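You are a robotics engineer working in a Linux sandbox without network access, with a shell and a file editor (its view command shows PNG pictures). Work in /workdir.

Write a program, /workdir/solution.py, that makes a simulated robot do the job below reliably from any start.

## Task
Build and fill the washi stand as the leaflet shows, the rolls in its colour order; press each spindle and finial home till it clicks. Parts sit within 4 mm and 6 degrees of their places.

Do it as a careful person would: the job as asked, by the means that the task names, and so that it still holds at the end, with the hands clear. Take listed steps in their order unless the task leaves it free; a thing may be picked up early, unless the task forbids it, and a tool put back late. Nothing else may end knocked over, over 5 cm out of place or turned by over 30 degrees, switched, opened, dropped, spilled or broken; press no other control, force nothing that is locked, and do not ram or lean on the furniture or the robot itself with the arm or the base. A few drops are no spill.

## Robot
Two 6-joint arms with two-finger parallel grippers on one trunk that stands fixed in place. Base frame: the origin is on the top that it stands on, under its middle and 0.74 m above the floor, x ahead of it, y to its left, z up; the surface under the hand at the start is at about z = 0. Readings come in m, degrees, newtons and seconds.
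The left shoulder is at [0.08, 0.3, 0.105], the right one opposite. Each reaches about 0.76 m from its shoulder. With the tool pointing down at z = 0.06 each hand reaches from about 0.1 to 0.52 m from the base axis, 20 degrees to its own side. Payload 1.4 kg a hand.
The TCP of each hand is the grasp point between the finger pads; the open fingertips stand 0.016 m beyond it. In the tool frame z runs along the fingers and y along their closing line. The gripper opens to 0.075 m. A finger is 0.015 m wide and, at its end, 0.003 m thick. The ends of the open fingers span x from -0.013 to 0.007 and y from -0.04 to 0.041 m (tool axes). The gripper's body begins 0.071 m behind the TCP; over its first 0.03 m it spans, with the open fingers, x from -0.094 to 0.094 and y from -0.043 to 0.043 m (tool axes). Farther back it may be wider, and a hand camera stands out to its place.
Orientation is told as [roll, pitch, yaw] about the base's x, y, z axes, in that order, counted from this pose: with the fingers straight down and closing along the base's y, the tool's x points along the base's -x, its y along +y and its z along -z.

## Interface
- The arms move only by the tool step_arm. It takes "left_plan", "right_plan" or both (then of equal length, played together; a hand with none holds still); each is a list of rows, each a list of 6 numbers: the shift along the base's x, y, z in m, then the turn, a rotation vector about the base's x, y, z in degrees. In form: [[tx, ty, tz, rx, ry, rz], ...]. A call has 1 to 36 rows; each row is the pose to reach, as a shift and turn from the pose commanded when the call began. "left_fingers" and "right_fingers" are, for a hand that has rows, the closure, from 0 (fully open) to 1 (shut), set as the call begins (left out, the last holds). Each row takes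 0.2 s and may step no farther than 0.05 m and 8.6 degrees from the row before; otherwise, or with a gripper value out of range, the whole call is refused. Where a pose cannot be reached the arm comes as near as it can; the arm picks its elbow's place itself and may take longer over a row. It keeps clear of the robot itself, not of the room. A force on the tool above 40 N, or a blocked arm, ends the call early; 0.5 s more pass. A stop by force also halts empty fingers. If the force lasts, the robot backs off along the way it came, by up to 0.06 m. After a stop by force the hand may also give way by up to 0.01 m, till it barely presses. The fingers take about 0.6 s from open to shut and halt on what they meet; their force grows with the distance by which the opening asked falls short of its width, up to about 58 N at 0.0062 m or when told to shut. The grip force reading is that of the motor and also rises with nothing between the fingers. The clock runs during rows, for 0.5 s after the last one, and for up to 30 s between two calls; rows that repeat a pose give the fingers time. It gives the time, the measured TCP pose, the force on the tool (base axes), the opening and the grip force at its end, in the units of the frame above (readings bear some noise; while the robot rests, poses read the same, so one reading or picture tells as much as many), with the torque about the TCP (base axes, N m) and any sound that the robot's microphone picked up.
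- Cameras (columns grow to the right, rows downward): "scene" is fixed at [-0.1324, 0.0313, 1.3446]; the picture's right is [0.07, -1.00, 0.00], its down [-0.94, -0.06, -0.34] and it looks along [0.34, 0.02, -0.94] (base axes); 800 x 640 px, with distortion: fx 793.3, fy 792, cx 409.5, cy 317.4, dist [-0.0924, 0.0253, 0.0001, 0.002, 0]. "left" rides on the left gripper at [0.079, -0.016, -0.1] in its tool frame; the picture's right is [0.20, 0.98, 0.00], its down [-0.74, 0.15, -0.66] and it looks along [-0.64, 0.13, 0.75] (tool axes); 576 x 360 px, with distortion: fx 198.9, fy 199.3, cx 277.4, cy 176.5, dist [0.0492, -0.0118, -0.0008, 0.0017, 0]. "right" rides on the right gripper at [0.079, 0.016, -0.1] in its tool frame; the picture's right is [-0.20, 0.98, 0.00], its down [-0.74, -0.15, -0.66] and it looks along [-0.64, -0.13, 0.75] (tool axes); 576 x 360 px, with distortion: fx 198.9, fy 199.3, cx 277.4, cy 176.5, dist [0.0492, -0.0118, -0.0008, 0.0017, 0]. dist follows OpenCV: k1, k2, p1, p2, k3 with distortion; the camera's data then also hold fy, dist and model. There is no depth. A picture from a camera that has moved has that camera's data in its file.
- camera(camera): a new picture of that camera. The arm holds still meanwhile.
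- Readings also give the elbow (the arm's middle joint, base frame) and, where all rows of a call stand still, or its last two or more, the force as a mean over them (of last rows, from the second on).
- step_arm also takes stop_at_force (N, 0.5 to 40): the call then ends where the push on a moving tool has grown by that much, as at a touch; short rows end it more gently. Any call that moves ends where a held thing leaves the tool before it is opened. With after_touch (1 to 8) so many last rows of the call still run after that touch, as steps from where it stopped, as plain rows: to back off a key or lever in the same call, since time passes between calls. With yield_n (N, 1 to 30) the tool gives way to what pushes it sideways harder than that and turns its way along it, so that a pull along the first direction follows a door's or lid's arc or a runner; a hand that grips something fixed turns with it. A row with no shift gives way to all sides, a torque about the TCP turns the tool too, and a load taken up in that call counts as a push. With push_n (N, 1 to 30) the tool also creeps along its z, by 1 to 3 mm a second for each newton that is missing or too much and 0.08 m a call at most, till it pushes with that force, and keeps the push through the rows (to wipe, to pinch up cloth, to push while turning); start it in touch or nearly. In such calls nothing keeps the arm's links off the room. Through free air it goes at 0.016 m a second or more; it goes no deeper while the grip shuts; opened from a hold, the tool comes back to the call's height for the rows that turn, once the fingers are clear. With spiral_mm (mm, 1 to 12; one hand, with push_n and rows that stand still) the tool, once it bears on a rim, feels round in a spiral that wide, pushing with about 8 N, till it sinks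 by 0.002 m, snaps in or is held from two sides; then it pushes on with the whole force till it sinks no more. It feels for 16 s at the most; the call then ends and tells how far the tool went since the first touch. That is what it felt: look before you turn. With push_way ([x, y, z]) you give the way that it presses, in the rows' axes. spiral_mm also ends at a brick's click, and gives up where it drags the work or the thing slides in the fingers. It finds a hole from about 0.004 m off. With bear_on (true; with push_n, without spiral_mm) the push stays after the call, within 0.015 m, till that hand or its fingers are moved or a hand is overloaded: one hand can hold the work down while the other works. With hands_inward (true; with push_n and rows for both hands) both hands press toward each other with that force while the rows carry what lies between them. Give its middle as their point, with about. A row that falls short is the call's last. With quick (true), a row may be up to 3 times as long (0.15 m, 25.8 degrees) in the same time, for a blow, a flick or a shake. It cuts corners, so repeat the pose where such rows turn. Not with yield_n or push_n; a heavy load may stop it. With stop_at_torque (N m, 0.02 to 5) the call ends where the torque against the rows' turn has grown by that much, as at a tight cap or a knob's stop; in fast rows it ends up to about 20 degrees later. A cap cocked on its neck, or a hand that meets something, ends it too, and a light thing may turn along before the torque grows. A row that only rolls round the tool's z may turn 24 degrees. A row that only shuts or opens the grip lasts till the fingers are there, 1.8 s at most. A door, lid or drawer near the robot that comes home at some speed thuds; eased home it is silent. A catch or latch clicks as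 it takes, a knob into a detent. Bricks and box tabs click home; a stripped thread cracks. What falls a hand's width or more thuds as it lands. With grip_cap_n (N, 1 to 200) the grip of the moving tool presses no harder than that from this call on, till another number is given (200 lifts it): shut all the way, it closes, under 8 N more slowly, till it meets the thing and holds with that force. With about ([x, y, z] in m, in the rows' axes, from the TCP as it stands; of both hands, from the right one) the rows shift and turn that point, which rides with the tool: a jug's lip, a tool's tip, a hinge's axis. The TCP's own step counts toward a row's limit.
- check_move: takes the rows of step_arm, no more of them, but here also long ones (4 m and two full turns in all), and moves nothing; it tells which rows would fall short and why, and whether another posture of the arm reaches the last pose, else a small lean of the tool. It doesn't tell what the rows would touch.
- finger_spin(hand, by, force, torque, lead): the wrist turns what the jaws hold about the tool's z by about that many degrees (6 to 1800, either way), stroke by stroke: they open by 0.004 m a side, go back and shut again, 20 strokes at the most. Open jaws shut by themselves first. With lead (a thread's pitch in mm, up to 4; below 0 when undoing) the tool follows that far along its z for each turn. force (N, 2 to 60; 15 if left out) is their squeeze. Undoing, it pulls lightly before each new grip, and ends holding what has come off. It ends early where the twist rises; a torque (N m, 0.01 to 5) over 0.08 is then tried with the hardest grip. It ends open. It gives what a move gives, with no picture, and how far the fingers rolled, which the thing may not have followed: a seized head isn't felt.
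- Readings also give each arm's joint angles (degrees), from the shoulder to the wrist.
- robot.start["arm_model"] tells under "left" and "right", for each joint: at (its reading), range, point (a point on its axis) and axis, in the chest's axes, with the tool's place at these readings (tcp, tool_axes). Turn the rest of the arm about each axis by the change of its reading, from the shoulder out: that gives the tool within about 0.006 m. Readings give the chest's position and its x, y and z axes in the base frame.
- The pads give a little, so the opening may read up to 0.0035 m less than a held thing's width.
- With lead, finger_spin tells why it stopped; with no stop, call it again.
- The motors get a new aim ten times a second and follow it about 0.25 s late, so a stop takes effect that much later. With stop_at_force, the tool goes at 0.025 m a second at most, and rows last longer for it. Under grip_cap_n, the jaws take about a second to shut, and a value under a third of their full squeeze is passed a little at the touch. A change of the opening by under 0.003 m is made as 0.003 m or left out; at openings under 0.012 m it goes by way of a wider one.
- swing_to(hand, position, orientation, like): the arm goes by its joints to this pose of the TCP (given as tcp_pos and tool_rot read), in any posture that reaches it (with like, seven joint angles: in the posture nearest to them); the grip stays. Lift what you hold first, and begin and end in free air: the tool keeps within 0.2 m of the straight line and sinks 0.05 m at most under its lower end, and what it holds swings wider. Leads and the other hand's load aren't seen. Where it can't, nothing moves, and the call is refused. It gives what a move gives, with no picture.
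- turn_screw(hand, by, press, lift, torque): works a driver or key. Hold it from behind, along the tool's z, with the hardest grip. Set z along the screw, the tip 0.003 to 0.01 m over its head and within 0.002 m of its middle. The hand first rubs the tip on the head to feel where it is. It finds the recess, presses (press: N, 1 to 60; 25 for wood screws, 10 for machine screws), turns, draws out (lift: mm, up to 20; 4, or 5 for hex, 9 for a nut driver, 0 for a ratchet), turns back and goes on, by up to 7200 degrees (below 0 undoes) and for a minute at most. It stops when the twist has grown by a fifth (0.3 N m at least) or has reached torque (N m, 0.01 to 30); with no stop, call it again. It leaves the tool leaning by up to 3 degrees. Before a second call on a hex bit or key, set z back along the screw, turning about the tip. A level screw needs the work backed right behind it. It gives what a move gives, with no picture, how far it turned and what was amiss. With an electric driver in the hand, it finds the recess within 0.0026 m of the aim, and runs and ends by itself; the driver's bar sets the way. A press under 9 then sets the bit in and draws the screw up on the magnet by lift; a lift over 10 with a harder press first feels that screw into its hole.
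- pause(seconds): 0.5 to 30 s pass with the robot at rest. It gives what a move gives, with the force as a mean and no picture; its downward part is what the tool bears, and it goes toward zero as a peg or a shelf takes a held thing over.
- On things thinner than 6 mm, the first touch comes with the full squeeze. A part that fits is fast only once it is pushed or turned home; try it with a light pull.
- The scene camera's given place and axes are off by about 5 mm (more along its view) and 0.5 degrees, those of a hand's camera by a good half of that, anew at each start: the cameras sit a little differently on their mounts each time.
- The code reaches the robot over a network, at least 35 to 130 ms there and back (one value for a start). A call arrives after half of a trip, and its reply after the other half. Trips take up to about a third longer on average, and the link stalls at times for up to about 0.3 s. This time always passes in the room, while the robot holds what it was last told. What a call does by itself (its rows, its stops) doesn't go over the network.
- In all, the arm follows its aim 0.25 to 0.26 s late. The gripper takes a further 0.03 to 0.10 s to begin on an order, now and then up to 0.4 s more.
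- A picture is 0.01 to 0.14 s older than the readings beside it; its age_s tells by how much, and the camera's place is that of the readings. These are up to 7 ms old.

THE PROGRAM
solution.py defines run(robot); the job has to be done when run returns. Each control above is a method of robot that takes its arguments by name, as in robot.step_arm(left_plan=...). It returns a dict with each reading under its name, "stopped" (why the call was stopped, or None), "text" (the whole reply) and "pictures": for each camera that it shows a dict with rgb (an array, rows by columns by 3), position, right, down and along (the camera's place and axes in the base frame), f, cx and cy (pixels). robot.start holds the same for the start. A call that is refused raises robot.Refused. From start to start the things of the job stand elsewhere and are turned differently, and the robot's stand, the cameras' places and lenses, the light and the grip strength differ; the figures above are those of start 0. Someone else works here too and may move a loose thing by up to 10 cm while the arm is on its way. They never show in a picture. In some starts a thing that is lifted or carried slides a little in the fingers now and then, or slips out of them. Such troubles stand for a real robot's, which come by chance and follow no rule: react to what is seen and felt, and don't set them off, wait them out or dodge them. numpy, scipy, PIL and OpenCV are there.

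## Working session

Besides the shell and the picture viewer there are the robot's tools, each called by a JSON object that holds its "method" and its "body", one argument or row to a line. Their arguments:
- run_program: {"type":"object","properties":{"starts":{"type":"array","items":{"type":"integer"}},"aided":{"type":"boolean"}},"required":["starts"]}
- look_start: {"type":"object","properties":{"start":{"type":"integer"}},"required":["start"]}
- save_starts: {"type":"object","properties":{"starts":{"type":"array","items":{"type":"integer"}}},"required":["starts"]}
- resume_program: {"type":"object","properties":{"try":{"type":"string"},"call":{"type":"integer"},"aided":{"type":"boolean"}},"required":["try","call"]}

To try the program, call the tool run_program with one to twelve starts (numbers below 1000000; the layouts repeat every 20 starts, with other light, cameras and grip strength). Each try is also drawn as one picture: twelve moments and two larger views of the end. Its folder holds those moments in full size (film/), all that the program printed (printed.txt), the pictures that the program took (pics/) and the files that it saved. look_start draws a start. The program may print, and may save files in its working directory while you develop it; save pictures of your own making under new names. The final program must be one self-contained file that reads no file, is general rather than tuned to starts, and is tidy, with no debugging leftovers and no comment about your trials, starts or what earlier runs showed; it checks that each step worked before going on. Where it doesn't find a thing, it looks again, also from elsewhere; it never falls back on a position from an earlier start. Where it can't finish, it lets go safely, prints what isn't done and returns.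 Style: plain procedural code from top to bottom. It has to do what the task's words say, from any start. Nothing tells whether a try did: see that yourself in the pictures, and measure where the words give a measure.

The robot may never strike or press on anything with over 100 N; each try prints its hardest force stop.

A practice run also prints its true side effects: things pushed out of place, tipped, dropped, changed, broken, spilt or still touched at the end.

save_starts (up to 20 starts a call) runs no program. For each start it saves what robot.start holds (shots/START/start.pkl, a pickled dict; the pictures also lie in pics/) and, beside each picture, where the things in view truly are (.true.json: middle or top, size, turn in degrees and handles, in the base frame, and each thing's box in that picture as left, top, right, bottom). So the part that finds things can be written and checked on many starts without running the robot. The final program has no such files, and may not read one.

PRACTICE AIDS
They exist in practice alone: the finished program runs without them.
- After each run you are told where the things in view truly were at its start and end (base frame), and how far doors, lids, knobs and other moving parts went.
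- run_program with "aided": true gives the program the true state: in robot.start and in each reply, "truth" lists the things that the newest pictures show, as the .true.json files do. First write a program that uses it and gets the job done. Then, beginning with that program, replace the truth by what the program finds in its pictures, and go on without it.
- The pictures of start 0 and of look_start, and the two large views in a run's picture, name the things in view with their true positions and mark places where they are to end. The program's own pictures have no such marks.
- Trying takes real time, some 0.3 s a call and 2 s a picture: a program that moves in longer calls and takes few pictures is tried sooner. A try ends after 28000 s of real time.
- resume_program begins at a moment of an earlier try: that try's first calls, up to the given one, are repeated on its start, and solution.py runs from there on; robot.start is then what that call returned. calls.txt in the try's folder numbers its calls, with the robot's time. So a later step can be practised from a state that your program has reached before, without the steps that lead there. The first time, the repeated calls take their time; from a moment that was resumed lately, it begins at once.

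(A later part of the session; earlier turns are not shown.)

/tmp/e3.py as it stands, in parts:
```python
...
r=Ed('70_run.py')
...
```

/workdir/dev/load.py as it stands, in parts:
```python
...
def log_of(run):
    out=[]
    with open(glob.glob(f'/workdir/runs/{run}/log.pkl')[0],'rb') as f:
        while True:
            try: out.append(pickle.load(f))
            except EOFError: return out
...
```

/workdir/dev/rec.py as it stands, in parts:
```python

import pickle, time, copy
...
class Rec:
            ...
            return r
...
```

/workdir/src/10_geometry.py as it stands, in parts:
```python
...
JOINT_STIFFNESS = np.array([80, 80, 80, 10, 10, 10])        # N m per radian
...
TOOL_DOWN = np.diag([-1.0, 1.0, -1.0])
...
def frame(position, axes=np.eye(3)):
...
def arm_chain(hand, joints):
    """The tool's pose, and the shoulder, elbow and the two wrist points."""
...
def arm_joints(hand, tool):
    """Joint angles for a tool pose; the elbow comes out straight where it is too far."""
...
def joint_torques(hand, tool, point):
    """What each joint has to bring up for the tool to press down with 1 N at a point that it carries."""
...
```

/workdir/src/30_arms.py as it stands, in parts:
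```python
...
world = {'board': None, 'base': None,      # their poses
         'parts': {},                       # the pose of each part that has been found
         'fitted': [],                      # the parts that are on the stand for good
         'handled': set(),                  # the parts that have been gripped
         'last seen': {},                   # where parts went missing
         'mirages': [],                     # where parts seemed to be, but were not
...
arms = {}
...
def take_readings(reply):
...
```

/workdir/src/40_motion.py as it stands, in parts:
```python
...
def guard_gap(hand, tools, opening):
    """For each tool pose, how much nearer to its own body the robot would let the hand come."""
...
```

```bash
cd /workdir && export OMP_NUM_THREADS=1 OPENBLAS_NUM_THREADS=1 && cp -r src dev/bak/src_026 && cat > /tmp/t.py <<'E'
exec(open('dev/load.py').read())
import re
world['board']=frame([.32,-.1,0])
def readpose(r,h): return frame(r[h+'_tcp_pos'],Rotation.from_euler('xyz',r[h+'_tool_rot'],degrees=True).as_matrix()@TOOL_DOWN)
for run,n in [('026_start136',35),('026_start56',36),('024_start56',34),('024_start76',64),('024_start96',73)]:
    L=log_of(run); r=L[n][2]; arms.clear(); take_readings(r); h='right'; T=readpose(r,h)
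    pt=T[:3,3]-[0,0,0.06]
    give=joint_torques(h,T,pt)/JOINT_STIFFNESS
    print(run,'lever',np.abs(joint_torques(h,T,pt)[3:]).max(),[(f,round(float(guard_gap(h,arm_chain(h,arm_joints(h,T)+f*give)[0][None],0.024)[0]*1000),1)) for f in range(0,37,6)])
    for k in range(n,n+7):
        if L[k][0]=='step_arm': print('   ',k,len(L[k][1][h+'_plan']),np.round(L[k][1][h+'_plan'][-1],3),L[k][2][h+'_wrist_force'],L[k][2].get('heard'),'SHORT' if 'short by' in L[k][2]['text'] else '')
E
python3 /tmp/t.py; cat dev/res.py; cat /tmp/st.py
```

```text
026_start136 lever 0.06735115967576588 [(0, 29.9), (6, 19.9), (12, 10.5), (18, 1.6), (24, -6.6), (30, -14.2), (36, -20.9)]
    35 3 [ 0.    0.   -0.01  0.    0.    0.  ] [0.7, 0.4, 0.1] None 
    36 3 [-0.01 -0.01 -0.01 -2.73  4.07  0.03] [0.6, 1.1, 6.0] None 
    37 3 [-0.01 -0.01 -0.01 -2.73  4.07  0.02] [0.9, 0.9, 11.3] None 
    38 3 [-0.02 -0.01 -0.01 -2.73  4.07  0.02] [1.4, 1.0, 12.9] None SHORT
    39 3 [-0.02 -0.01 -0.01 -2.73  4.07  0.01] [1.2, 0.5, 12.9] None SHORT
    40 3 [-0.02 -0.01 -0.01 -2.73  4.07  0.01] [0.4, -0.1, 10.9] None SHORT
    41 3 [-0.02 -0.01 -0.   -2.73  4.07  0.  ] [0.6, -0.5, 11.8] None SHORT
026_start56 lever 0.06656278263503235 [(0, 27.8), (6, 17.7), (12, 8.0), (18, -1.2), (24, -9.9), (30, -18.2), (36, -25.8)]
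    36 15 [0. 0. 0. 0. 0. 0.] [0.5, -1.0, -0.3] None 
    37 3 [ 0.    0.   -0.01 -0.    0.    0.  ] [0.4, -0.8, 1.0] None 
    38 3 [-0.01 -0.01 -0.01 -2.76  4.04 -0.06] [1.0, 0.6, 4.3] None 
    39 3 [-0.01 -0.01 -0.01 -2.76  4.04 -0.05] [-0.7, 2.5, 9.3] snap SHORT
    40 3 [ 0.03  0.02  0.02  5.52 -8.08  0.12] [-0.1, 0.2, -0.7] None 
    41 1 [0. 0. 0. 0. 0. 0.] [-0.8, 0.5, -0.1] None 
    42 4 [-0.    0.    0.04  0.    0.01  0.  ] [-0.7, -1.2, -1.5] None 
024_start56 lever 0.06726874944851247 [(0, 26.5), (6, 16.3), (12, 6.5), (18, -2.8), (24, -11.6), (30, -19.9), (36, -27.7)]
    34 3 [ 0.    0.   -0.01 -0.    0.    0.  ] [0.3, -0.1, 0.4] None 
    35 3 [ 0.    0.   -0.01 -0.    0.    0.  ] [-1.1, 0.7, 0.9] None 
    36 3 [-0.01 -0.01 -0.01 -2.74  4.04 -0.06] [0.2, -0.2, 5.9] None 
    37 3 [-0.01 -0.01 -0.01 -2.75  4.04 -0.05] [0.6, 0.3, 7.8] snap SHORT
    38 3 [ 0.03  0.02  0.02  5.49 -8.07  0.12] [-2.3, -0.9, -2.2] None 
    39 1 [0. 0. 0. 0. 0. 0.] [-0.2, 1.2, -0.8] None 
    40 4 [-0.    0.    0.04  0.    0.01  0.  ] [0.5, -0.7, -1.2] None 
024_start76 lever 0.0676892548658048 [(0, 26.8), (6, 16.6), (12, 6.8), (18, -2.5), (24, -11.3), (30, -19.6), (36, -27.3)]
    64 15 [0. 0. 0. 0. 0. 0.] [1.7, 0.2, -0.2] None 
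    65 3 [ 0.    0.   -0.01 -0.    0.   -0.  ] [0.8, -0.3, 0.1] None 
    66 3 [-0.01 -0.01 -0.02 -2.78  4.09 -0.06] [-0.2, 0.3, 5.9] None 
    67 3 [-0.01 -0.01 -0.01 -2.79  4.08 -0.05] [-2.0, -1.1, 7.7] snap SHORT
    68 3 [ 0.03  0.02  0.03  5.57 -8.17  0.12] [0.5, 0.1, -0.6] None 
    69 1 [0. 0. 0. 0. 0. 0.] [1.3, -0.4, -0.9] None 
    70 4 [-0.    0.    0.04  0.    0.01  0.  ] [0.2, -0.7, -1.3] None 
024_start96 lever 0.06707005755154927 [(0, 28.0), (6, 17.8), (12, 8.1), (18, -1.2), (24, -10.0), (30, -18.2), (36, -25.9)]
    73 15 [0. 0. 0. 0. 0. 0.] [1.7, 0.5, 0.3] None 
    74 3 [ 0.    0.   -0.01 -0.    0.   -0.  ] [-0.1, -0.8, -0.1] None 
    75 3 [-0.01 -0.01 -0.02 -2.75  4.06 -0.05] [1.6, 0.5, 6.0] None 
    76 3 [-0.01 -0.01 -0.01 -2.75  4.05 -0.05] [1.1, 2.0, 11.3] snap SHORT
    77 3 [ 0.03  0.02  0.03  5.5  -8.11  0.1 ] [0.1, 0.6, 1.4] None 
    78 1 [0. 0. 0. 0. 0. 0.] [-0.1, 0.0, -0.4] None 
    79 4 [-0.    0.    0.04  0.    0.01  0.  ] [-0.7, -1.3, -1.1] None 

def _resume():
    G=globals(); run1=G['run']
    def fit_mount(*a): pass
    import pickle
    w,a=pickle.loads(__import__('base64').b64decode(_ST)); world.update(w); arms.update(a)
    def run(robot):
        G['_S']['robot']=robot=Rec(robot)
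        take_readings(robot.pause(seconds=0.5))
        for name in [n for n in PARTS if n not in world['fitted']][:2]: add_part(robot,name)
    G['run']=run
_resume()

_ST=b'gASVOEAAAAAAAAB9lCiMBWJvYXJklIwWbnVtcHkuX2NvcmUubXVsdGlhcnJheZSMDF9yZWNvbnN0cnVjdJSTlIwFbnVtcHmUjAduZGFycmF5lJOUSwCFlEMBYpSHlFKUKEsBSwRLBIaUaAWMBWR0eXBllJOUjAJmOJSJiIeUUpQoSwOMATyUTk5OSv////9K/////0sAdJRiiUOAMxSmT/T/7z8ObUla5VlrvwqhmzEAaFY+zBVb0Nu/0z/yYkla5VlrPygUpk/0/+8/YFZUwtzGbD57Mg+4dTi5vxYalUUpmVa+/Ohg5j69bL7x///////vP2PS13tJtRS+AAAAAAAAAAAAAAAAAAAAAAAAAAAAAAAAAAAAAAAA8D+UdJRijARiYXNllGgEaAdLAIWUaAmHlFKUKEsBSwRLBIaUaBGJQ4BzRtbl/v/vP21aWWk2zFC/uxTMfMmziz5UAHr4kNHNPy3fXWk2zFA/fkXW5f7/7z8HJoK1C+OUvpqitbKsRrm/E0i+t9Goi74NctWoreaUPoj9/////+8/xsDtpE3tbD4AAAAAAAAAAAAAAAAAAAAAAAAAAAAAAAAAAAAAAADwP5R0lGKMBXBhcnRzlH2UKIwEYmx1ZZRoBGgHSwCFlGgJh5RSlChLAUsESwSGlGgRiUOAHsPU6/7/7z+L5k6z4FQtv0wdHJF1NVC/Ux1p+JAU1z+VF9GfbGAtP6VvDtL//+8/SeeMbg3KNj8VmKTQ2pjQPzI+nOshNVA/2c1b/MTNNr8kgtDY/v/vP2j4x7abrI0/AAAAAAAAAAAAAAAAAAAAAAAAAAAAAAAAAAAAAAAA8D+UdJRijAZwdXJwbGWUaARoB0sAhZRoCYeUUpQoSwFLBEsEhpRoEYlDgDIGft3+/+8/tLxCvQAv6j43dgrKBQtRP/STDZsz38k/Yp++rqBf6r4nQez9///vP7wUK+Oe0hY/8m2T0dgY278b0iSeBAtRvwK6KdJ+0xa/29t/2/7/7z/nszhabK6NPwAAAAAAAAAAAAAAAAAAAAAAAAAAAAAAAAAAAAAAAPA/lHSUYowIZmluaWFsIDKUaARoB0sAhZRoCYeUUpQoSwFLBEsEhpRoEYlDgHBE2PP//+8/3HT6wlCgAr+Xe8eN/38rv6/VKrWM39E/lLH5pk6jAj8Bi6H8///vPxDUT5yP2Rs/vx3T6Mct37/zjxQf338rP5BRdrQP2hu/L2Mn8f//7z90IbBVgMYAPwAAAAAAAAAAAAAAAAAAAAAAAAAAAAAAAAAAAAAAAPA/lHSUYowIZmluaWFsIDOUaARoB0sAhZRoCYeUUpQoSwFLBEsEhpRoEYlDgC0yNOzY/+8/7Uiu1Diacr9wBfUebrVwv+ZA04bD6Ns/v3gReLMldj9BkIHKFgPvP5eKDZ9kjc8/CYbCu2wr0D9W8iSi8jZnP/Qj6R33jc+/elJVayQD7z+wh6UDhKhxPwAAAAAAAAAAAAAAAAAAAAAAAAAAAAAAAAAAAAAAAPA/lHSUYowEdGFsbJRoBGgHSwCFlGgJh5RSlChLAUsESwSGlGgRiUOAc0bW5f7/7z9tWllpNsxQv7sUzHzJs4s+c16e2i/UzT8t311pNsxQP35F1uX+/+8/ByaCtQvjlL55Nz+BPZ/GvxNIvrfRqIu+DXLVqK3mlD6I/f/////vP/tdpQovsp0/AAAAAAAAAAAAAAAAAAAAAAAAAAAAAAAAAAAAAAAA8D+UdJRijAZ5ZWxsb3eUaARoB0sAhZRoCYeUUpQoSwFLBEsEhpRoEYlDgE7B8EGQJe8/NCDqY18nXz/zghhPSFzNvyinCWeu18E/9T2pB8y8N79qB+QM0P/vPzOEWdiJqHs/D/VzFlKGvT/ocLUFiFzNP0mhD+OelHq/gw/mB2Ml7z97fvj3p5eIPwAAAAAAAAAAAAAAAAAAAAAAAAAAAAAAAAAAAAAAAPA/lHSUYowFc2hvcnSUaARoB0sAhZRoCYeUUpQoSwFLBEsEhpRoEYlDgHNG1uX+/+8/bVpZaTbMUL+7FMx8ybOLPuDPCjDyzs0/Ld9daTbMUD9+Rdbl/v/vPwcmgrUL45S+XEjUwXo7lb8TSL630aiLvg1y1ait5pQ+iP3/////7z/aDlpNMrKdPwAAAAAAAAAAAAAAAAAAAAAAAAAAAAAAAAAAAAAAAPA/lHSUYowFd2hpdGWUaARoB0sAhZRoCYeUU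pQoSwFLBEsEhpRoEYlDgPH1HX/Z/+8/zwUXCnjkNz9AdMuPf8Z4v0TRC6r8lNQ/M60v2etyNb+ctaoL2P/vP5RLWuSEP3k/pLb/UZbSuz8EDA7eu8h4P5o6jRtTPXm/xrEHy7H/7z8KzmWPlMGOPwAAAAAAAAAAAAAAAAAAAAAAAAAAAAAAAAAAAAAAAPA/lHSUYowEdGVhbJRoBGgHSwCFlGgJh5RSlChLAUsESwSGlGgRiUOA4JN5nsP/7z//RfcQAk97P95qdRG3r22/G0IrXNab1D9FAwGuoDt7v3BJn362/+8/17KvZNPXdD+7bibA7BWbv4o0syKZ9m0/E0z9fGi+dL+MttUT1//vP0JiZXJKo40/AAAAAAAAAAAAAAAAAAAAAAAAAAAAAAAAAAAAAAAA8D+UdJRijAZtZWRpdW2UaARoB0sAhZRoCYeUUpQoSwFLBEsEhpRoEYlDgHNG1uX+/+8/bVpZaTbMUL+7FMx8ybOLPiqXVAWR0c0/Ld9daTbMUD9+Rdbl/v/vPwcmgrUL45S+iMB52axGub8TSL630aiLvg1y1ait5pQ+iP3/////7z9stv+rMLKdPwAAAAAAAAAAAAAAAAAAAAAAAAAAAAAAAAAAAAAAAPA/lHSUYowIZmluaWFsIDGUaARoB0sAhZRoCYeUUpQoSwFLBEsEhpRoEYlDgDcKmnH//+8/rdOjs+er8z5BI/f6tNtHv4U5Q+0TE9Y/87BKuRR/874Uj8nx///vPwinuq6lDy4/MsG4g99KpT+JQMItvttHP5p5Xt8wDy6/TIqTY///7z89at6B4sN8PwAAAAAAAAAAAAAAAAAAAAAAAAAAAAAAAAAAAAAAAPA/lHSUYowEcGlua5RoBGgHSwCFlGgJh5RSlChLAUsESwSGlGgRiUOAc0bW5f7/7z9tWllpNsxQv7sUzHzJs4s+v61jMvLOzT8t311pNsxQP35F1uX+/+8/ByaCtQvjlL7HgdvAejuVvxNIvrfRqIu+DXLVqK3mlD6I/f/////vPzirHWQjsKI/AAAAAAAAAAAAAAAAAAAAAAAAAAAAAAAAAAAAAAAA8D+UdJRijAVncmVlbpRoBGgHSwCFlGgJh5RSlChLAUsESwSGlGgRiUOAgo3s3fL/7z/ZAcT+WhJIPwAepA42XGy/k2YtpWk33D95HjBmFyBIvxVdwTL//+8/0mTCrW3qPr85a/wq3rTSv9aUTUx7W2w/MrqVMCQVPz8Wwgwz8//vP22M9eJzto0/AAAAAAAAAAAAAAAAAAAAAAAAAAAAAAAAAAAAAAAA8D+UdJRijANyZWSUaARoB0sAhZRoCYeUUpQoSwFLBEsEhpRoEYlDgHNG1uX+/+8/bVpZaTbMUL+7FMx8ybOLPkF9eTfyzs0/Ld9daTbMUD9+Rdbl/v/vPwcmgrUL45S+sFutr3o7lb8TSL630aiLvg1y1ait5pQ+iP3/////7z/J8v7eN16qPwAAAAAAAAAAAAAAAAAAAAAAAAAAAAAAAAAAAAAAAPA/lHSUYowFYmxhY2uUaARoB0sAhZRoCYeUUpQoSwFLBEsEhpRoEYlDgNcTYpP+/+8/hY8dbJTYLr/NldU5nLNSvz0TnRmg8Jc/zYTIKRmFLj9BF5f2+v/vP1eDybBA2mG/EV7MgMpIxr9jXVr2v7VSP79mATSx2WE/DLxkp/n/7z+E5tZCVYB/PwAAAAAAAAAAAAAAAAAAAAAAAAAAAAAAAAAAAAAAAPA/lHSUYowGb3JhbmdllGgEaAdLAIWUaAmHlFKUKEsBSwRLBIaUaBGJQ4BzRtbl/v/vP21aWWk2zFC/uxTMfMmziz4ql1QFkdHNPy3fXWk2zFA/fkXW5f7/7z8HJoK1C+OUvofAedmsRrm/E0i+t9Goi74NctWoreaUPoj9/////+8/Dn9wkyKwoj8AAAAAAAAAAAAAAAAAAAAAAAAAAAAAAAAAAAAAAADwP5R0lGJ1jAZmaXR0ZWSUXZQoaDtoSWheaGxoemWMB2hhbmRsZWSUj5QoaDtobGh6aEloiGhekIwJbGFzdCBzZWVulH2UjAdtaXJhZ2VzlF2UjAliYWQgZ3JpcHOUXZSMB2NsaWNrZWSUiYwEaGFuZJSMBGxlZnSUjARncmV5lH2UKIwFc2NlbmWUaARoB0sAhZRoCYeUUpQoSwFLA4WUaA6MAmY0lImIh5RSlChLA2gSTk5OSv////9K/////0sAdJRiiUMMlHuMP2cXgj8N2mI/lHSUYowFcmlnaHSUaARoB0sAhZRoCYeUUpQoSwFLA4WUaKWJQwyF+oM/EoCCP9EKcz+UdJRiaJtoBGgHSwCFlGgJh5RSlChLAUsDhZRoDowCZjSUiYiHlFKUKEsDaBJOTk5K/////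0r/////SwB0lGKJQwyoF4o/kzyBP4tXaT+UdJRidYwMc2NlbmUgY2FtZXJhlGgEaAdLAIWUaAmHlFKUKEsBSwRLBIaUaBGJQ4CY2kcjW2LIv33CjDC3tu2/KJnE67Fj1D8hqZJbAxXMv4bSpsPtae+/wgyZ3gk2xz+EvV1tGfGtv3v1h4o2TZI/npUvs3FrbL8E3+/QmbrUvwS6D7dbRu6/2gvUu/Y69j8AAAAAAAAAAAAAAAAAAAAAAAAAAAAAAAAAAAAAAADwP5R0lGJ1fZQoaJt9lCiMBmpvaW50c5RoBGgHSwCFlGgJh5RSlChLAUsGhZRoEYlDMKVlFsm7XPG/pEA7AoCOyz+mF/pzynX6P6gKXHjuW+g/a5a0I/ets79L3u2Kt+e2P5R0lGKMBmVycm9yc5RoBGgHSwCFlGgJh5RSlChLAUsahZRoEYlD0IT5t3k/1oU/U2Jr99XfdL8WXuLGhnBiP6Qv4W6IIK2/U/kVQ0/kYL/uGfgGMoafP53dAkGUBG4/x5JAy1otaz8ZyCVCzdlFPyAPmqDTAEQ/4U+0SGCLVb/X3lOqRZMzv16rXDFwT52/P+lmZoshUL8ahBTHIHUyP9ySLjg42Kk/HRq1wbk3lD/akccvtQkhPztiPeUY1FY/xiurLoZ5Yj9EHwpTyVBCv/yfEptFMVM/P8vl+yo9aD++AFP+UgcZP64wJtSM5SA/Y+ReqKf7QL+UdJRijAVkb3VidJRoBGgHSwCFlGgJh5RSlChLAUsaSxqGlGgRiUIgFQAA34dxfE6n0j7t6b2vtWiFvpPOEOMhL7g+s+sgOOcgxL6GozDujqG0vlwa2Qcyf9E+aJma/06/kz58WlBwZkCrPvPB2CMFqHq+dNYlXVeSfL6pGM5dIjSdvtfhIa2AmpG+7Sbics91sr5e+V9zzXSjvvMWg58P+XG+GWjtDoxSur6weHy2STRXPiakohhRImS+007jQcEgdj42owWbiHl1PptiAped8qA+nRcgpse0rr5FOWq29YuZvovH17fbWUs+eflbldLaUL6DxSOqhxVfPqHqva+1aIW+aaKoXXOn8D4fFbLBXnLDvrkX2UESXeW+PNZ5CZTUnz5ncbdPzXOOviUElr5hbK4+qG4Tnj+LMD6MNH+hDGB+Pj5kLabd3bM+XjCZQUXthb7EekJ+fp2mPnDJ9oeH57S+Gp1X7whavz4+3W9x4svRPp5Z6tNa3/++b48kfy6yyb5qSjEsZv6TPpTaBYNciaW+HNwfcZsQj77scjrYBtmdPmTKUXYVsZk+4jFVOblrkD50/bunB7FGvtngEod/MYg+ctC+sx+tej67zhDjIS+4PigVssFecsO+Yx6bhvQM+z7142BsQ/b3vp747EEsGKY+EVnmpXJCvz6SMQB3P+m0PiG4KhhuG4k+UtFtJPclmb7v0BqbwjxhvuboSxisJ5q+aCNkt/QyTb45hK2P8mOSPp11d8JVNbO+lqrVNYvB1T7KNLoto5bcvgm6ftmaxsC+3MJeF2Omcr48/Wj4dmqVvq/0n8Zs0pi+bUMjbCHdnj7SN8LgtZOKvg+MtKooiZW+k8YKFIErX75yoJMHxyLUPS2PI46uMYA+PusgOOcgxL4ZGNlBEl3lvgPkYGxD9ve+8esx6zlfAj9xGFq9ltixvvmqfsurhcm+00Klv5Lew77uJvV7RALIvuYAvx/05ZA+6Zbc7ZQlt757n3yo6FOkPpPUu818rKC+7FdumKzAtT63YDcBYPGevsjI9PYGGuK+DaU3UykA+z6ZP40lmv6tPsDSpC27tpO+71mncdy5oT4uOwdshLFjPmOYI/V7mcC+D1fZWkkcoD7T+bAssdCmPuXOS7KIIEk+Xf8PNHuNhL76nsUj28mKvomkMO6OobS+QMp5CZTUnz6z9OxBLBimPugSWr2W2LG+nW/y1KgE0D7w7Q4ytZm1vlo2v+swa8M+QNZscsf/kD5Qmidr7/Z3Ps1P0ginPI0+xNV95OWGlb7pR+HZ3w6SPs8TGOCKiY8+pO3GJAYykT6iXyYm/d6iPiLVyMALqau++ghgCI2Pmr5pZ7OmWV9cPo97vRMAOW++7exs/FMIf76Q4Ujvfe2XvgHwxX4VXqy+fksUqfgTgz4LZNk7AcBjPtJh0tAHvVQ+Y+hx++RFQ741GtkHMn/RPux4t0/Nc46+8lfmpXJCvz45q37Lq4XJvlrrDjK1mbW+8totdA/LCz/Jt6nQuaSaPrduWQj9G7E+8qEfD8bWCL+DEpDq+tWEvrAU1BpwTsW+cz3dIM53kr4cXaFKM9CyvidYEW272aO+UclyLHB7U74sJXgSPk++vu8e5/SvWXQ+H2kAkD3kkj6BEZU4VGpxPhWN691TkXw+XIr1ZkN5oT4tW8pWP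7etvvGjvHvlSr++E59z71mVPT5vMTEBESw0vn+MPfDDh1s+tJSa/06/kz5YAJa+YWyuPrwvAHc/6bQ+80Clv5Lew76ONr/rMGvDPqi0qdC5pJo+gVSoJThDyz7fF0eyJbeiPnPYBeKCRWg+tt1sXv9BhD6R4QW62hakvgjMiaVGYJA+OsvSYgM6jb6zCOto5LaIPnlZ+mqzkKc+u7+BySEYyb4koad4GrahvlxnYcVezYU+lyBVRdqtZr5nu+cjMW51vrRxs7UFjpG+7YU3/OS4oz5ZVsdQkESAvvER38EN6Ug+KppuNN5QPj7Cy50IjDtAvrxYUHBmQKs+rGcTnj+LMD7HtioYbhuJPsEm9XtEAsi+1ddscsf/kD62bVkI/RuxPo4XR7Ilt6I+K3gEYbhTyz47Um9ge+tsPjKavhyXkaE+sfCe40Wzfr4uqyNTRVx3vqXkcSzylJi+84sVDE9hXj7gu+ANrqpKvgEe3pLbGKa+B35RahmWrr6zeHsNs2VzPpVYqe4pqBM+tf5v3Sa9Uj7P0zYHN+Gcvtsl3RsqmqG+2klnFbsko778CnWjWnYqvpzV067k4ko+NIxH8dr5Zr4IwtgjBah6vho1f6EMYH4+2NFtJPclmb4oAb8f9OWQPkCaJ2vv9nc+8aEfD8bWCL962QXigkVoPhJVb2B762w+kUFX+/DQCD+xnNPY89lzPsnHbNgA7ME+Sw0kzmKSbz78D1h7ZXhivnJfguiGiHM+/Ji3YxCnWr7/jQ0rRVqYvo6WBY52MXK+iBtVWZzyQL6ZD5WIdRdePplyhqMQqWG+YYI8vtf+Yz6PtY91qD52PpkhoZh7rWe+6BUANG0LKj6wgBBrMkBVvu/lXro+uEM+Yd0lXVeSfL6/ZC2m3d2zPurFGpvCPGG+apjc7ZQlt76DU9IIpzyNPioXkOr61YS+wOJsXv9BhD5Jmr4cl5GhPhmc09jz2XM+q+8NjvtLlj6kFf+DW2lQvvENXiR9CXg+ZZVmQ9N+bL6eUEhNLvKBPkRjxP84o54+GRlpWpa/v775tI0taTOxvt/OJy/u4z2+9TOmj6drWr6UhqUyJo1zvs4XHDVgDFC+Ddr8Jn3ecr6ZOCryOutsvvL03RHW6yM+K0A05GfYQr4k/gjAg4RMPk0Vzl0iNJ2+MymZQUXthb5S50sYrCeavvmdfKjoU6Q+Z9d95OWGlb5DFNQacE7FvkPiBbraFqS+zv2e40Wzfr7Kx2zYAOzBPkUP/4NbaVC+JcK3fo0wmD78Bmly/spdPrCH0jzuqG8+P0iZgdyJO75UuWEXHGGAvmbX//HH83Y+wSebp45QmD6cCg9rVfN0vqm/SjcsBmG+aVHUpie9Xz4CyvhOSZ92PqCuohEvx0c+TEob9PZAVL5556xZNoBcvkwX8nLN5zQ+mJOi4tblJj4i4SGtgJqRvmR7Qn5+naY+Ajtkt/QyTb751bvNfKygvnpG4dnfDpI+dTzdIM53kr7pyYmlRmCQPseqI1NFXHe+iQwkzmKSbz4ADl4kfQl4PnMYaXL+yl0+wH4Kl+1moz7GWXE3816Fvteoux4RqYw+TLbxFHGYpj5t+cWLfh64vkXuYlfUiqw+A6BwDJj3gz5JFWMtQIuBvvOW5Psa/F4+LAU8f1MbgT46OEgVdN5xPmQmvgFAWoE+vWuGtZTSSz717mtUlIdxPl4PxveKE0M+qyfics91sr5vyfaHh+e0vtaFrY/yY5I+x1ZumKzAtT6DFBjgiomPPr5doUoz0LK+DMvSYgM6jb7v43Es8pSYvq4QWHtleGK+iZpmQ9N+bL7ojdI87qhvPsJXcTfzXoW+xRX+tbjloz4KI7MtAdZwvlk9gEfL0pe+ZW8mpU5txT7qfyBmo3SMvhAl5PcoU4i+9FvIho88Yj75iQ8kY3NkvjWxbo6o35C+BVzo1XvKkD5EngfWHel2Pk7mWCNx1mO+XCcNgr7NZL56zTepEpFRvnH5X3PNdKO+1JxX7whavz7/dXfCVTWzvu5bNwFg8Z6+bOzGJAYykT6iWBFtu9mjvqIH62jktog+GJgVDE9hXj5ZX4LohohzPsxOSE0u8oE+w/+YgdyJO750qbseEamMPqYmsy0B1nC+est184Rdnj7pZEUfFmKePhl9sKaxP8G+e4JmTgj2n75rANbeziJwPs5B5muI8l++udv1VGS/Yb53WG/x+c5xvi+6baMP6oo+Ppl5OCqzcz68uWO38eBCPj0jcdqSkEM+tWJAeqHCED6gF4OfD/lxvk7db3Hiy9E+harVNYvB1T6pyPT2BhrivsRhJib93qI+wqdyLHB7U74fW/pqs5CnPkyr4A2uqkq+qZm3YxCnWr6bYsT/OKOePl26YRccYYC+WrbxFHGYpj4kPoBHy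9KXvsJlRR8WYp4+qyyI2XaryT4JWdvSLvbhvjmmeXP7E30+IrVsWENJiD5TOg61+jySvrZIUAYSX0a+ji197Egnkj5hB7H36lF7PlQ9yLFyYIM+l8fIpbfDIT7+56q2SoN7Pu0wEveqg2E+EGbtDoxSur4IWurTWt//vm0zui2jlty+F6U3UykA+z5g2MjAC6mrvi4jeBI+T76+K8CBySEYyb7mHN6S2ximvo+NDStFWpi+GxlpWpa/v75z3v/xx/N2Psn5xYt+Hri+Um8mpU5txT7ufbCmsT/BvjNZ29Iu9uG+ksB9MB6FIj89A0FWfMzlvkUkWtTv+5u+XAYi1XVkrz5Dp4kA+caYPjDdiZgfhb6+G1pJmdpCsL7kBRxS4mSgPq3Hsgk7hms+gPumOD/li74UGqj6rlORvih4fLZJNFc+u48kfy6yyb53uX7ZmsbAvs49jSWa/q0+5glgCI2Pmr6OIOf0r1l0Puyhp3gatqG+v3xRahmWrr5MlgWOdjFyvlW0jS1pM7G+pSmbp45QmD5A8WJX1IqsPsuCIGajdIy+3INmTgj2n77Bv3lz+xN9Pk4DQVZ8zOW+iYKuw/uSNz+zO6qAJF+bPtTLMLrGk76+GF0yzLomy77tpKYjDwzFvjKHRldQZIm+5FC3RMjLoD55jJGjcXOFPliVwJ13pVa+H7Qy2NtSnT4YpKIYUSJkvgxKMSxm/pM+cMNeF2Omcr5I0qQtu7aTvtBos6ZZX1w+E2kAkD3kkj5UZ2HFXs2FPuV4ew2zZXM+DRtVWZzyQL55zicv7uM9vsIKD2tV83S+1Z9wDJj3gz7+JOT3KFOIvmIA1t7OInA+ybRsWENJiD6UI1rU7/ubvrw7qoAkX5s+HgWNOmw7yT7XANqVDSJovmY3jPhv8GE+eWvXzA+6dj6UOHCPika9vrHAIQ2o6MA+vwTCGY05qL4W2YbGrIGYvl0mUaIVOyM+503jQcEgdj6g2gWDXImlvlL9aPh2apW+Jlqncdy5oT7MfL0TADlvvgAQlThUanE++x9VRdqtZr73P6nuKagTPsMPlYh1F14+ODSmj6drWr5uv0o3LAZhvmcVYy1Ai4G+Ll3Iho88Yj5wQeZriPJfvmU6DrX6PJK+dAYi1XVkrz7eyzC6xpO+vn722ZUNImi+aCFl4ZYLzj4BNHy4HW7Cvo6rk3vkx6O+8t2iPopudz69pwwRkG9WPiGXkQ2IpJW+NMxFmLKWoj5dK/IClK6dPjGjBZuIeXU+S9wfcZsQj77T9J/GbNKYvqo9B2yEsWM+U+xs/FMIf75FjevdU5F8Pli75yMxbnW+UQFw3Sa9Uj7NcoajEKlhvpaGpTImjXO+AVHUpie9Xz4Cl+T7GvxePhGKDyRjc2S+utv1VGS/Yb6ISVAGEl9Gvq6niQD5xpg+FF0yzLomy75LM4z4b/BhPgE0fLgdbsK+kngX1NXn2z4lBRr7FJHRvi8QirU6JHi+AHh8K6qXgD7qMmDHrWCQPufhDChUp5y+nxetlWWzqD6fYgKXnfKgPvJyOtgG2Z0+80IjbCHdnj5emCP1e5nAvlXhSO997Ze+TYr1ZkN5oT69cbO1BY6RvrbTNgc34Zy+voE8vtf+Yz7CGBw1YAxQvrbJ+E5Jn3Y+hQU8f1MbgT5msW6OqN+QvmJYb/H5znG+tS197Egnkj4J3YmYH4W+vh2lpiMPDMW+22DXzA+6dj56rJN75Mejvl0FGvsUkdG+gnLxNvIH4T6XNfPQBnuIPortd2Kzyoq+yWHCfetlgj5T2YzzhSScvkY9R5wkl6++nRcgpse0rr6Ay1F2FbGZPlQ3wuC1k4q+clbZWkkcoD4E8MV+FV6svvpaylY/t62+9IU3/OS4oz7GJd0bKpqhvim1j3WoPnY+KNr8Jn3ecr5AsaIRL8dHPow5SBV03nE+11vo1XvKkD46um2jD+qKPrwJsffqUXs+hlpJmdpCsL4gh0ZXUGSJvuM4cI+KRr2+3e6iPopudz4QGIq1OiR4vsMu89AGe4g+GA7BCXzN0D6EFjaVR8S0vqzoesGj15I+IjCTi3drdz6QAtAyZlBhPqw5arb1i5m+EDJVOblrkD5EjLSqKImVvhf6sCyx0KY+TksUqfgTgz4JpLx75Uq/vgZWx1CQRIC+0ElnFbsko77wIaGYe61nvuk4KvI662y+oUkb9PZAVL58Jr4BQFqBPuCeB9Yd6XY+c5l5OCqzcz57PcixcmCDPvEFHFLiZKA+3lC3RMjLoD7HwCENqOjAPte9DBGQb1Y+qHZ8K6qXgD4043dis8qKvrsXNpVHxLS+VKm29ZDM0T7OveNgLuOkvk/9UhHmj5S+q7wdNFbqZr7Nxde321lLPvoAvKcHsUa+accKFIErX75Y1Uuyi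CBJPtJj2TsBwGM+xpdz71mVPT5kEt/BDelIPqIOdaNadiq+/xYANG0LKj6a9N0R1usjPoDnrFk2gFy+mWqGtZTSSz7x5VgjcdZjvt+5Y7fx4EI+0r/IpbfDIT4yybIJO4ZrPl+MkaNxc4U+lwTCGY05qL5/l5ENiKSVvgszYMetYJA+WWPCfetlgj7H53rBo9eSPim+42Au46S+mvoSeZX8lz5d0ZjiezFnPh+EJsc24F2+hvhbldLaUL7C4BKHfzGIPuw0kwfHItQ9Tv8PNHuNhL4/Y9LQB71UPoUqMQERLDS+B5luNN5QPj7719Ou5OJKPsmAEGsyQFW+AkA05GfYQr4hFvJyzec0Pvfua1SUh3E+picNgr7NZL7/InHakpBDPvHnqrZKg3s+NPumOD/li764k8Cdd6VWvoXZhsasgZi+H8xFmLKWoj7O4QwoVKecvorYjPOFJJy+FDeTi3drdz7Q/FIR5o+UvhjQmOJ7MWc+t4AfMs8Jlj7Jh/50Tm5hPqnFI6qHFV8+idC+sx+tej4ljyOOrjGAPhafxSPbyYq+g+hx++RFQ75QjD3ww4dbPgPMnQiMO0C+XIxH8dr5Zr7V5V66PrhDPvv9CMCDhEw+RpOi4tblJj7nD8b3ihNDPsjNN6kSkVG+C2NAeqHCED4ZMRL3qoNhPhwaqPquU5G+9bMy2NtSnT6OEFGiFTsjPjUr8gKUrp0+dxetlWWzqD6cPUecJJevvukC0DJmUGE+KsEdNFbqZr7/hCbHNuBdvk+H/nRObmE+ZfZjqs/zmj6UdJRijAVob2xkc5ROjAV0cnVlZJSIjAloZW1tZWQgaW6UiYwEcmVhZJRoBGgHSwCFlGgJh5RSlChLAUsESwSGlGgRiUOAAC2tbnLO1L+JRxNTkdPtPzeQcnQddcQ/4gRGFQwGzz+/9GUAMdHpPy8cLuVZI9c/xy+A7Zzo3b9YQFGZvYCwvyxusIQ9k9+/P7fJ3tmIl7/E/lyiHNPrv6yZ95GGEb4/AAAAAAAAAAAAAAAAAAAAAAAAAAAAAAAAAAAAAAAA8D+UdJRijAdvcGVuaW5nlEc/qwiaAnUlRowFZm9yY2WUaARoB0sAhZRoCYeUUpQoSwFLA4WUaBGJQxiamZmZmZnpPwAAAAAAAAAAMzMzMzMz0z+UdJRijAVnaXZlbpRoBGgHSwCFlGgJh5RSlChLAUsESwSGlGgRiUOAwDvdxaMWyj/umVTO4p7nvyg7JAVslOS/POdpflRAtD95EOERC1TvP721OmXfpMM/qdNbWNsqwT/gOpX29+aQv6lhqqPvxDO/gAS+18QF5b9W9GGtMiDoP7hz705PQrm/AAAAAAAAAAAAAAAAAAAAAAAAAAAAAAAAAAAAAAAA8D+UdJRijAVtb3VudJRoBGgHSwCFlGgJh5RSlChLAUsESwSGlGgRiUOAPFQiPdFIyj8GY6HPJZbnv74ddEBzmuS/PLRDG8CLsz97QIzma1HvPy+hhsZ7xcM/+39zCclRwT9Wbkf3RAWMv1rfK6K9YjK/uZXB3KkN5b8sCc1bTxnoP7u67PNu9be/AAAAAAAAAAAAAAAAAAAAAAAAAAAAAAAAAAAAAAAA8D+UdJRijAdncmlwcGVklEc/pcKPXCj1w3VoqX2UKGjDaARoB0sAhZRoCYeUUpQoSwFLBoWUaBGJQzCQlj4YfVziv4aIXpDNpNy/qzPVtClHAEBsrca0tZfzP69wb9me/2A/pLyoKB/ahr+UdJRiaMpoBGgHSwCFlGgJh5RSlChLAUsahZRoEYlD0HDQUU0YKXo/DyJxTPVtZz8PDA/v0Ndgv35jgSYCQJI/NF3lplF8jb+9H8+86mWYPw7si/fNez+/NgTuchXAVr+VtQmJTLRAPwLv/oG7uhm/eoEgb48pDT/bvEZhcf91v8dLhf46JYK/RYDo3rS9MD/+G1Gs2L93vxuoiIHBSKG/0DWbZDGDcr9F9CyOYrZ5PZ7dTLqXw4Y9YYcfkcc0sD1yYzH2ckCcPdTc3gO7Xr29zb5IxkNy0D1PY+w73UGlvUa6EhWHqJA9toR7ocpMhr2UdJRiaNFoBGgHSwCFlGgJh5RSlChLAUsaSxqGlGgRiUIgFQAAT2rNCa4f3j6LnxZAWEe5Pnt8tsnHpM6+10HKhOWtvT49b5yuDsKxvr1V1Yyki9s+FKx0xUN0qD6/k564EjScPgYMHiPXa34++clUIc+8g77PV+jZJqBzPvq18a9/LKa+DFhH76aQsT5C1mgl0PS9vnCPTciXkrS+3hWJZ+tJ1b4ThWMEBMyrPh647KsoCAE9/gNt0+DN1jwTmkrhtFfivBSzyXBTrhW9QNLLqkYIHz0PH5AI4Ku1PHQPJKxXmO28kHYZHt9P7zxeCzdIAsDWv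DudFkBYR7k+PAm9Ybaf6D5Cm/YZDXDJvvRvC3pLn9++Q8qSrkVncD5/c++k2KK4Po4lMCQgOZM+A+gpNxESq77vN3Bofg5SPvB5FW49F4q+7rQxHRK3f76E4s2sklHCvh8UBAOqpbi+rRV6D7BAwL5NihcxFIKDvlQ9fkbfZfS+Y1ftSA/JwD6n4SbhvK4LvQfVi+ZOCt88vYLDAIIsDT2Xan4qte4AveTY6mTdBA89eL3Q4o3KFT2w5UTLQTfyPDkjMwpvRea8ipdsNhzY7rzHfLbJx6TOviCc9hkNcMm+Lyjje3duET9h2RDz/lwQv0GH3l/uu2q+k9WPNTvvy76D+mXcg/+vvtLbfmhxbqs+mCC/3tG4Zz6FUrpTeMCvPvCwpbGtUYe+yDX4LRGw177AoT4kWqWwPkR3OnfaIMY+OMDoIBAI5j7471zKDhfgPi6C6zHp4uK+TJbANMmL8DxzfkEcrNoPvXSDXQ9TnNw8+htcvWWCJz2QYYNiSRgFvZQeT6a/jRU9WMv3C0JsAr27e5tC6Dn0vIt4n0+Nxes8m0TKhOWtvT7nbgt6S5/fvm3ZEPP+XBC/NUilRkGnEj9w/JiJXyRxPk+tp0Cecbk+m69JuC0zkT6s0eSlAM+6vvJZRwOhy3K+agecMgAosL5pi75QriyYPmfnJk5K0uA+ixrt40JEmD48FWBFdcOmvvLn+gPBw+S+Dkabt67k4D5cyLwvy5bCPuwpSlMO0f88mUBdIBbiAz3ofVwkeIMavVZ3IW9REyu9q1rblvXq+bwrE60ix+sjvSnWyJKEGvU8/ihfa1V1/zyLL7+yjiHRPA5ynK4OwrG+DdGSrkVncD7npt5f7rtqvssjmYlfJHE+8+Ft0xoZxj7p77J3bi6xvnKkXVK73bg+nSIqejEnob58Xo8jooxIvgIGtybSHnS+992LPijOk74tYLpA0uB5PjJsk+qe8Iq+5oLahNfYij4ZLiA4QSp3PrRK2Fu573A+p+72d+lMoz6WS/0bL9DWvLleAFZ1g6W8a8sz0FsjuzycvQEdN2P0PEvzskDahxG9mlbbGGj1qbyrRTl0WgfBPAAIk5wNRcW8ZQhWBXA5tzzMVdWMpIvbPgF176TYorg+O9WPNTvvy77yqqdAnnG5PqjrsnduLrG+W/DxHwPFDD/vixYimwqnPjB+pGReBqA+CbAU4v7HCL87isjNJhCDvm52O4oW+MC+VkbTC9NUpL6eiaCGiNqwPiyLyvoag7y+2kw/VLZHsr7tgD6v2mjUvi5bLT5ADac+Oy8PUn8LCz2qJ5YISSDjPMiawZ2j1+O8JorOwn8oFL17lTp/CWgdPcyFX8csvhC9o5TdXfXS77zTwN4JIajxPKP3tMOQjtO81qp0xUN0qD4CITAkIDmTPvP5ZdyD/6++CK1JuC0zkT5kpF1Su924PjuLFiKbCqc+WYn0BEwQxT4X/VXZaphpviVsqAwnQm0+CZeSEpzUbb5fEtPGG5edvjNhNo56QH++04pgHqJjZz6WZiDf3niLvq13QYEwwJO+7xki7msctL5be0qtl3+oPtbLLxPITdk8s5RS+9Wpn7wCFhqMFyewPNQjpL6toOu8yKMS7fjcED3k47p55oTKPNFHZUpPiMq85/Z0jop3wDxCO49bzYW3vAaOnrgSNJw+YOwpNxESq74Z3H5ocW6rPt/P5KUAz7q+JyUqejEnob5ke6RkXgagPmMwVtlqmGm+xRY/3sPbxT44ISPdSC5LvsJuMp7VgZk+kNZxjuXrXT6b81Q82caTvnUQPdLdL4c+WT/A6KJPT74NKU/zAriHvm+Z3uSze8A+5icZ2xl7rb4M8el21QzYPO8SjzmGQNe8bd7ZltKW7ryWyNcfvFr3vFTmltph47s8p2Un5sHpsryg7UGZQA/HvBJ69BZMesA8thYokmTvsDxeCx4j12t+PiQ9cGh+DlI+TCG/3tG4Zz4+XEcDoctyvktTjyOijEi+CbAU4v7HCL+ebKgMJ0JtPusYI91ILku+L2IToBTbCD8fUmVTFyo5vodtHzYmjsE+9lztTIwoYb7uJK4OnT47PtwWmkeABl++8coswGQXVL75v7oUiM5yvj81ELxujn4+bzcI4P4fmLzvdgJWaqCgPDl3FRNRYI28v7xNOvHvt7z3wNKsiqCxPOVYYIwbW7y81sU2InMGozxqtUJYaQVjPCxVkOXLsHK8mchUIc+8g74fexVuPReKvqtRulN4wK8+nAecMgAosL68DLcm0h50vtuIyM0mEIO+SpmSEpzUbb74cTKe1YGZPuxQZVMXKjm+EbdNW7rJij6f2FU1nPZJPogzK9MYBmw+DIog6d9wcj68eRuRdWd4PumFr+FrRpI+Ce7Xh4DbkD7cTR6VYDuiv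rlZCTYlVbI8KtICVRLFizwJAmHv7B/MvO9FQ7mx4OC8H/yDMvurwLxaBQnXkOLEvOQdeyXtFnw8X7s2LL6nrTwn7cZGnVMrPPxc6NkmoHM+HLUxHRK3f74MsqWxrVGHvp+MvlCuLJg+POGLPijOk75cdjuKFvjAvtsS08Ybl52+08ZxjuXrXT6FbR82Jo7BPonNVTWc9kk+HvEdejdikz6hzToNMkaDPqgBEDtHZXI+ZivR1jpMdb4pwChY76ByPjRJSQBKGke+fMs0Cl7geL45TIMrC5rDvHSxjwEO5bY8U5EL1fhVx7yQJbmjY7/WvMjKThe3wei8BrcOzUtCz7wzspvKYpfCPNMrbnY6G4A8eG4kthwxgzxNtvGvfyymvivizaySUcK+LDb4LRGw176X5yZOStLgPgVdukDS4Hk+U0fTC9NUpL6lXzaOekB/vin4VDzZxpO+0lztTIwoYb7bKyvTGAZsPl/MOg0yRoM+aRJKsaGJyj4Oyb8G3IFBvreJztvs5nc+mkvjLBOUsz4YPxuDYBfUPt08l37WVbk+X1OJO19ptzxEyvqT/wntPOJrzISC7fK8+FtwQbHTBL3v1Pib2D77vG2kZlY9Bwe9Olk/1YBv4zx8GIpeURnYPE+OIEIQWaU82VhH76aQsT7WEwQDqqW4vqShPiRapbA+Mh3t40JEmD5/ZpPqnvCKvpmKoIaI2rA+HIhgHqJjZz71Ez3S3S+HPmIsrg6dPjs+Vowg6d9wcj76AxA7R2VyPuylvwbcgUG+gkMKVpREoj4Pu4JIt+M2PlhfZ/ljt32+hBv+NW/Atj7uF7WHD7Cjvg+kPjBP1/I8qmRZWjmOyryWLIFL9drpvKHwi0o6PeO8JOuNbTsx7Dw4fpPC5N/nvCJUDJRkyOC8zBnfssd30zyUW9NWIXW9PHjVaCXQ9L2++BV6D7BAwL5odzp32iDGPocUYEV1w6a+vnvahNfYij6oisr6GoO8vvlmIN/eeIu+PibA6KJPT77kFJpHgAZfvox8G5F1Z3g+sCnR1jpMdb5/is7b7OZ3PoUNg0i34zY+2gLoTkfZqz5UIy7Mn4qTPmZgYDq8Ts0+EguXWm2Zrb5ct473eMpZPOmSNiNApNy8yIW1ESlv1bxM0BYYkmYBPaEn+xNRMAC9FRWsbxuptrwuO4MzCJG8vDHJahTuXcu8GYDdVq110DwTkE3Il5K0vs6HFzEUgoO+NcDoIBAI5j7w5/oDwcPkvjAuIDhBKnc+hU0/VLZHsr4Ed0GBMMCTvpwtT/MCuIe+uMsswGQXVL46ha/ha0aSPva+KFjvoHI+0EvjLBOUsz4OYmf5Y7d9vjUjLsyfipM+bclc+Ms10D5NkaQZmJbIPrwfsSn3QbA+Mm5VkSeg3rxyuR9p6qXXPH3SSL2sduI8RDrJzPqKxzw/Awb2ML3zvHWsajbvhtG8hlPJyNXN1Dxi0zUzeUy1vHeyB/tlXrm84hWJZ+tJ1b6OPX5G32X0vmDwXMoOF+A+3kWbt67k4D6+Zthbue9wPgOBPq/aaNS+6hoi7msctL6Xmd7ks3vAPvq+uhSIznK+sO7Xh4DbkD44BUkAShpHvoo/G4NgF9Q+mxz+NW/Atj65YGA6vE7NPjOSpBmYlsg+S/UYNRetIT9giU8pJz6tPlDjqTJO/xU9tZpaqKszKT0RRTWiW0MuPf4TGVDcqys9cq+h34Q/Ib0uwn6JshQ0vbU67FFmjuk8OyjbLoqvAz1JuKhxK4v7vH+GYwQEzKs+slftSA/JwD6Dgusx6eLivmrJvC/LlsI+/+72d+lMoz6VXC0+QA2nPkF7Sq2Xf6g+BigZ2xl7rb6qNRC8bo5+PjlNHpVgO6K+w8w0Cl7geL50Ppd+1lW5PvIXtYcPsKO+dQuXWm2Zrb7NILEp90GwPlqHTyknPq0+7/tWlFEUOT+e/QSAKM/qvFjSJxiR4Ac9KL6QZJCPGz2/tXfAuPgRPe5ZIhoPgQE9rwhnRx3Tu7wATn/qd0DiPN2uOv3u87S856V76lcp8Lzjt+yrKAgBPbThJuG8rgu9B5bANMmL8DxzKkpTDtH/PIhK/Rsv0Na8Bi8PUn8LCz3Fyi8TyE3ZPCfx6XbVDNg8UzcI4P4fmLwXWgk2JVWyPKpLgysLmsO84laJO19ptzz+oz4wT9fyPKsDj/d4ylk8y21VkSeg3rxZ46kyTv8VPSn+BIAoz+q8RMfpeE+/3D6+SRu0ff9Mux9W38nHIRM7B6WefpfeUbvPi7n84Mpgux8S+Wa+kZQ7WNwot/YXYTutpC9H+JJWuwkgn7oUmCG78QJt0+DN1jyg1ovmTgrfPP19QRys2g+93j9dIBbiAz08WgBWdYOlvC0nlghJIOM8SppS+9Wpn7wXE485hkDXv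JR2AlZqoKA8Gc8CVRLFizwGsY8BDuW2PJbJ+pP/Ce08RWVZWjmOyryrkjYjQKTcvJ65H2nqpdc8r5paqKszKT2I0icYkeAHPRVKG7R9/0y7RMfpeE+/3D752RmRJlGBu9w21g6Jk3K7ChCKtT6xsTpO3Fwb/pJ4O4P0i5jgQ0u7y/Oob6RPS7vNCElV6etUOzqaSuG0V+K8n4LDAIIsDT3rj10PU5zcPJN+XCR4gxq9oM0z0FsjuzzGmsGdo9fjvHsVGowXJ7A8LN7ZltKW7rzTexUTUWCNvEwCYe/sH8y8NJIL1fhVx7y2bMyEgu3yvDUsgUv12um8t4S1ESlv1bwg0ki9rHbiPJpENaJbQy49+r2QZJCPGz3dQd/JxyETO73ZGZEmUYG7y1uz+ZuN6T5svQ7YhQmbu/DgX2AsXnS7hClhM8YQWrsJdkKG7KZBO3R4irh17UU7qnnDHJSBaDv1sslwU64VvXRrfiq17gC9URxcvWWCJz1wdyFvURMrvb69AR03Y/Q8BorOwn8oFL31I6S+raDrvEnI1x+8Wve8eb1NOvHvt7zoRUO5seDgvO0luaNjv9a8PVxwQbHTBL1274tKOj3jvHHQFhiSZgE9hTfJzPqKxzyhExlQ3KsrPVu1d8C4+BE9naaefpfeUbtQNtYOiZNyuzy9DtiFCZu7RMfpeE+//D7vVvX4OUiEO3/I7AYL9GQ7itbtXNS6Yztb3NlSyQNwO3Mou62f5Eq7MNPLqkYIHz0t1upk3QQPPc5gg2JJGAW901fblvXq+bxo87JA2ocRvX2WOn8JaB095qMS7fjcED0x7ZbaYeO7PLa/0qyKoLE8YPuDMvurwLxEy04Xt8HovObU+JvYPvu80+6NbTsx7DyjJ/sTUTAAvQ4EBvYwvfO8Da6h34Q/Ib2mWSIaD4EBPWuPufzgymC7a0R/tT6xsTq44V9gLF50uzFW9fg5SIQ7RMfpeE+//D7JMo5PoHSAu6wfUwi7qVg7ghAkteDgRbs+bkpeDw9gO70ykAjgq7U8QL3Q4o3KFT2rHk+mv40VPRoTrSLH6yO981zbGGj1qbx+hV/HLL4QvZrlunnmhMo8RWIn5sHpsrwwWWCMG1u8vA0FCdeQ4sS8nrcOzUtCz7x8pGZWPQcHvUp9k8Lk3+e8AResbxuptrxkrWo274bRvCfCfomyFDS9nw9nRx3Tu7wBEvlmvpGUO1jcXBv+kng7BClhM8YQWrvSyewGC/RkO/kyjk+gdIC7RMfpeE+//D51PX8+qSBPOy7ZFFDC8mE79RckW/xORztaDySsV5jtvPjlRMtBN/I8Usv3C0JsAr211ciShBr1PNNEOXRaB8E8o5TdXfXS77z0RmVKT4jKvBvuQZlAD8e85sU2InMGozyhGHsl7RZ8PPqxm8pil8I8/lg/1YBv4zw5VAyUZMjgvLo7gzMIkby8glPJyNXN1Dz8OuxRZo7pPKxOf+p3QOI8e9wot/YXYTsN9YuY4ENLu6tzQobspkE7yNXtXNS6YzsRHFMIu6lYO5I7fz6pIE87N4ww4o55pT66i8s33wopO26FwAPGSRU7PnYZHt9P7zzsIjMKb0XmvOh7m0LoOfS8+Chfa1V1/zxNB5OcDUXFvLDA3gkhqPE8OvZ0jop3wDztefQWTHrAPBS2QlhpBWM8ebs2LL6nrTyELm52OhuAPK0Yil5RGdg8iRnfssd30zxCyWoU7l3LvF7SNTN5TLW8dijbLoqvAz2ArDr97vO0vKWkL0f4kla7QPSob6RPS7urd4q4de1FO2Tc2VLJA3A7/gskteDgRbt+2RRQwvJhO9SKyzffCik7OIww4o55pT7WvWh89aQoOyMLN0gCwNa8tpdsNhzY7ry+d59PjcXrPGwxv7KOIdE8IwhWBXA5tzx297TDkI7TvEI7j1vNhbe8rRYokmTvsDxLVJDly7ByvDQxx0adUys8VHAkthwxgzxBkiBCEFmlPK1b01Yhdb08+3/dVq110DxOsgf7ZV65vLu3qHEri/u85KV76lcp8LwEH5+6FJghu5UISVXp61Q7xHnDHJSBaDtCJ7utn+RKuzZuSl4PD2A7sBckW/xORzuig8ADxkkVOxe9aHz1pCg7OIww4o55pT6UdJRiaNhOaNmIaNqJaNtoBGgHSwCFlGgJh5RSlChLAUsESwSGlGgRiUOAEfk2AEee6b9WWpcZPBHhP8FLNkWOe9E/6Gor9pfdyz/654649yHgP6F+hDSJEes/Biyx4GZIxr+yLm6jAbzZv/sCcR8Qu9S/gH7+S8INW797Bs/HUUbuv6H4MeauJcQ/AAAAAAAAAAAAAAAAAAAAAAAAAAAAAAAAAAAAAAAA8D+UdJRiaOJHP7MY/FBIFvBo42gEaAdLAIWUaAmHl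FKUKEsBSwOFlGgRiUMYAAAAAAAAAACamZmZmZnJv83MzMzMzPS/lHSUYmjqaARoB0sAhZRoCYeUUpQoSwFLBEsEhpRoEYlDgOt45PDNAcq/UOyMRIKh57/+B5oRD5Pkv2DPOS1iErQ/NfW1Dx9V7z9nJmdYJLXDv//7QONw+MC/YBZ4t2ZDkD+C6quB9sdRv2p33DzeAeW/PgzbxJYj6D8y8VVV8Ky5vwAAAAAAAAAAAAAAAAAAAAAAAAAAAAAAAAAAAAAAAPA/lHSUYmjxaARoB0sAhZRoCYeUUpQoSwFLBEsEhpRoEYlDgBGFLlTgzMm/tHweTMGX579tzS8nZaLkv8FggEOISLQ/9A3wOtxX7z8cnzIIImXDvz3y8NOtA8G/JByg2//Tjj9jpq/DBWUzP35R9Wt2EeW/Dm1uKv0V6D83jPB5yQC5vwAAAAAAAAAAAAAAAAAAAAAAAAAAAAAAAAAAAAAAAPA/lHSUYmj4Rz+l3MY/FBIGdXWGlC4='
```

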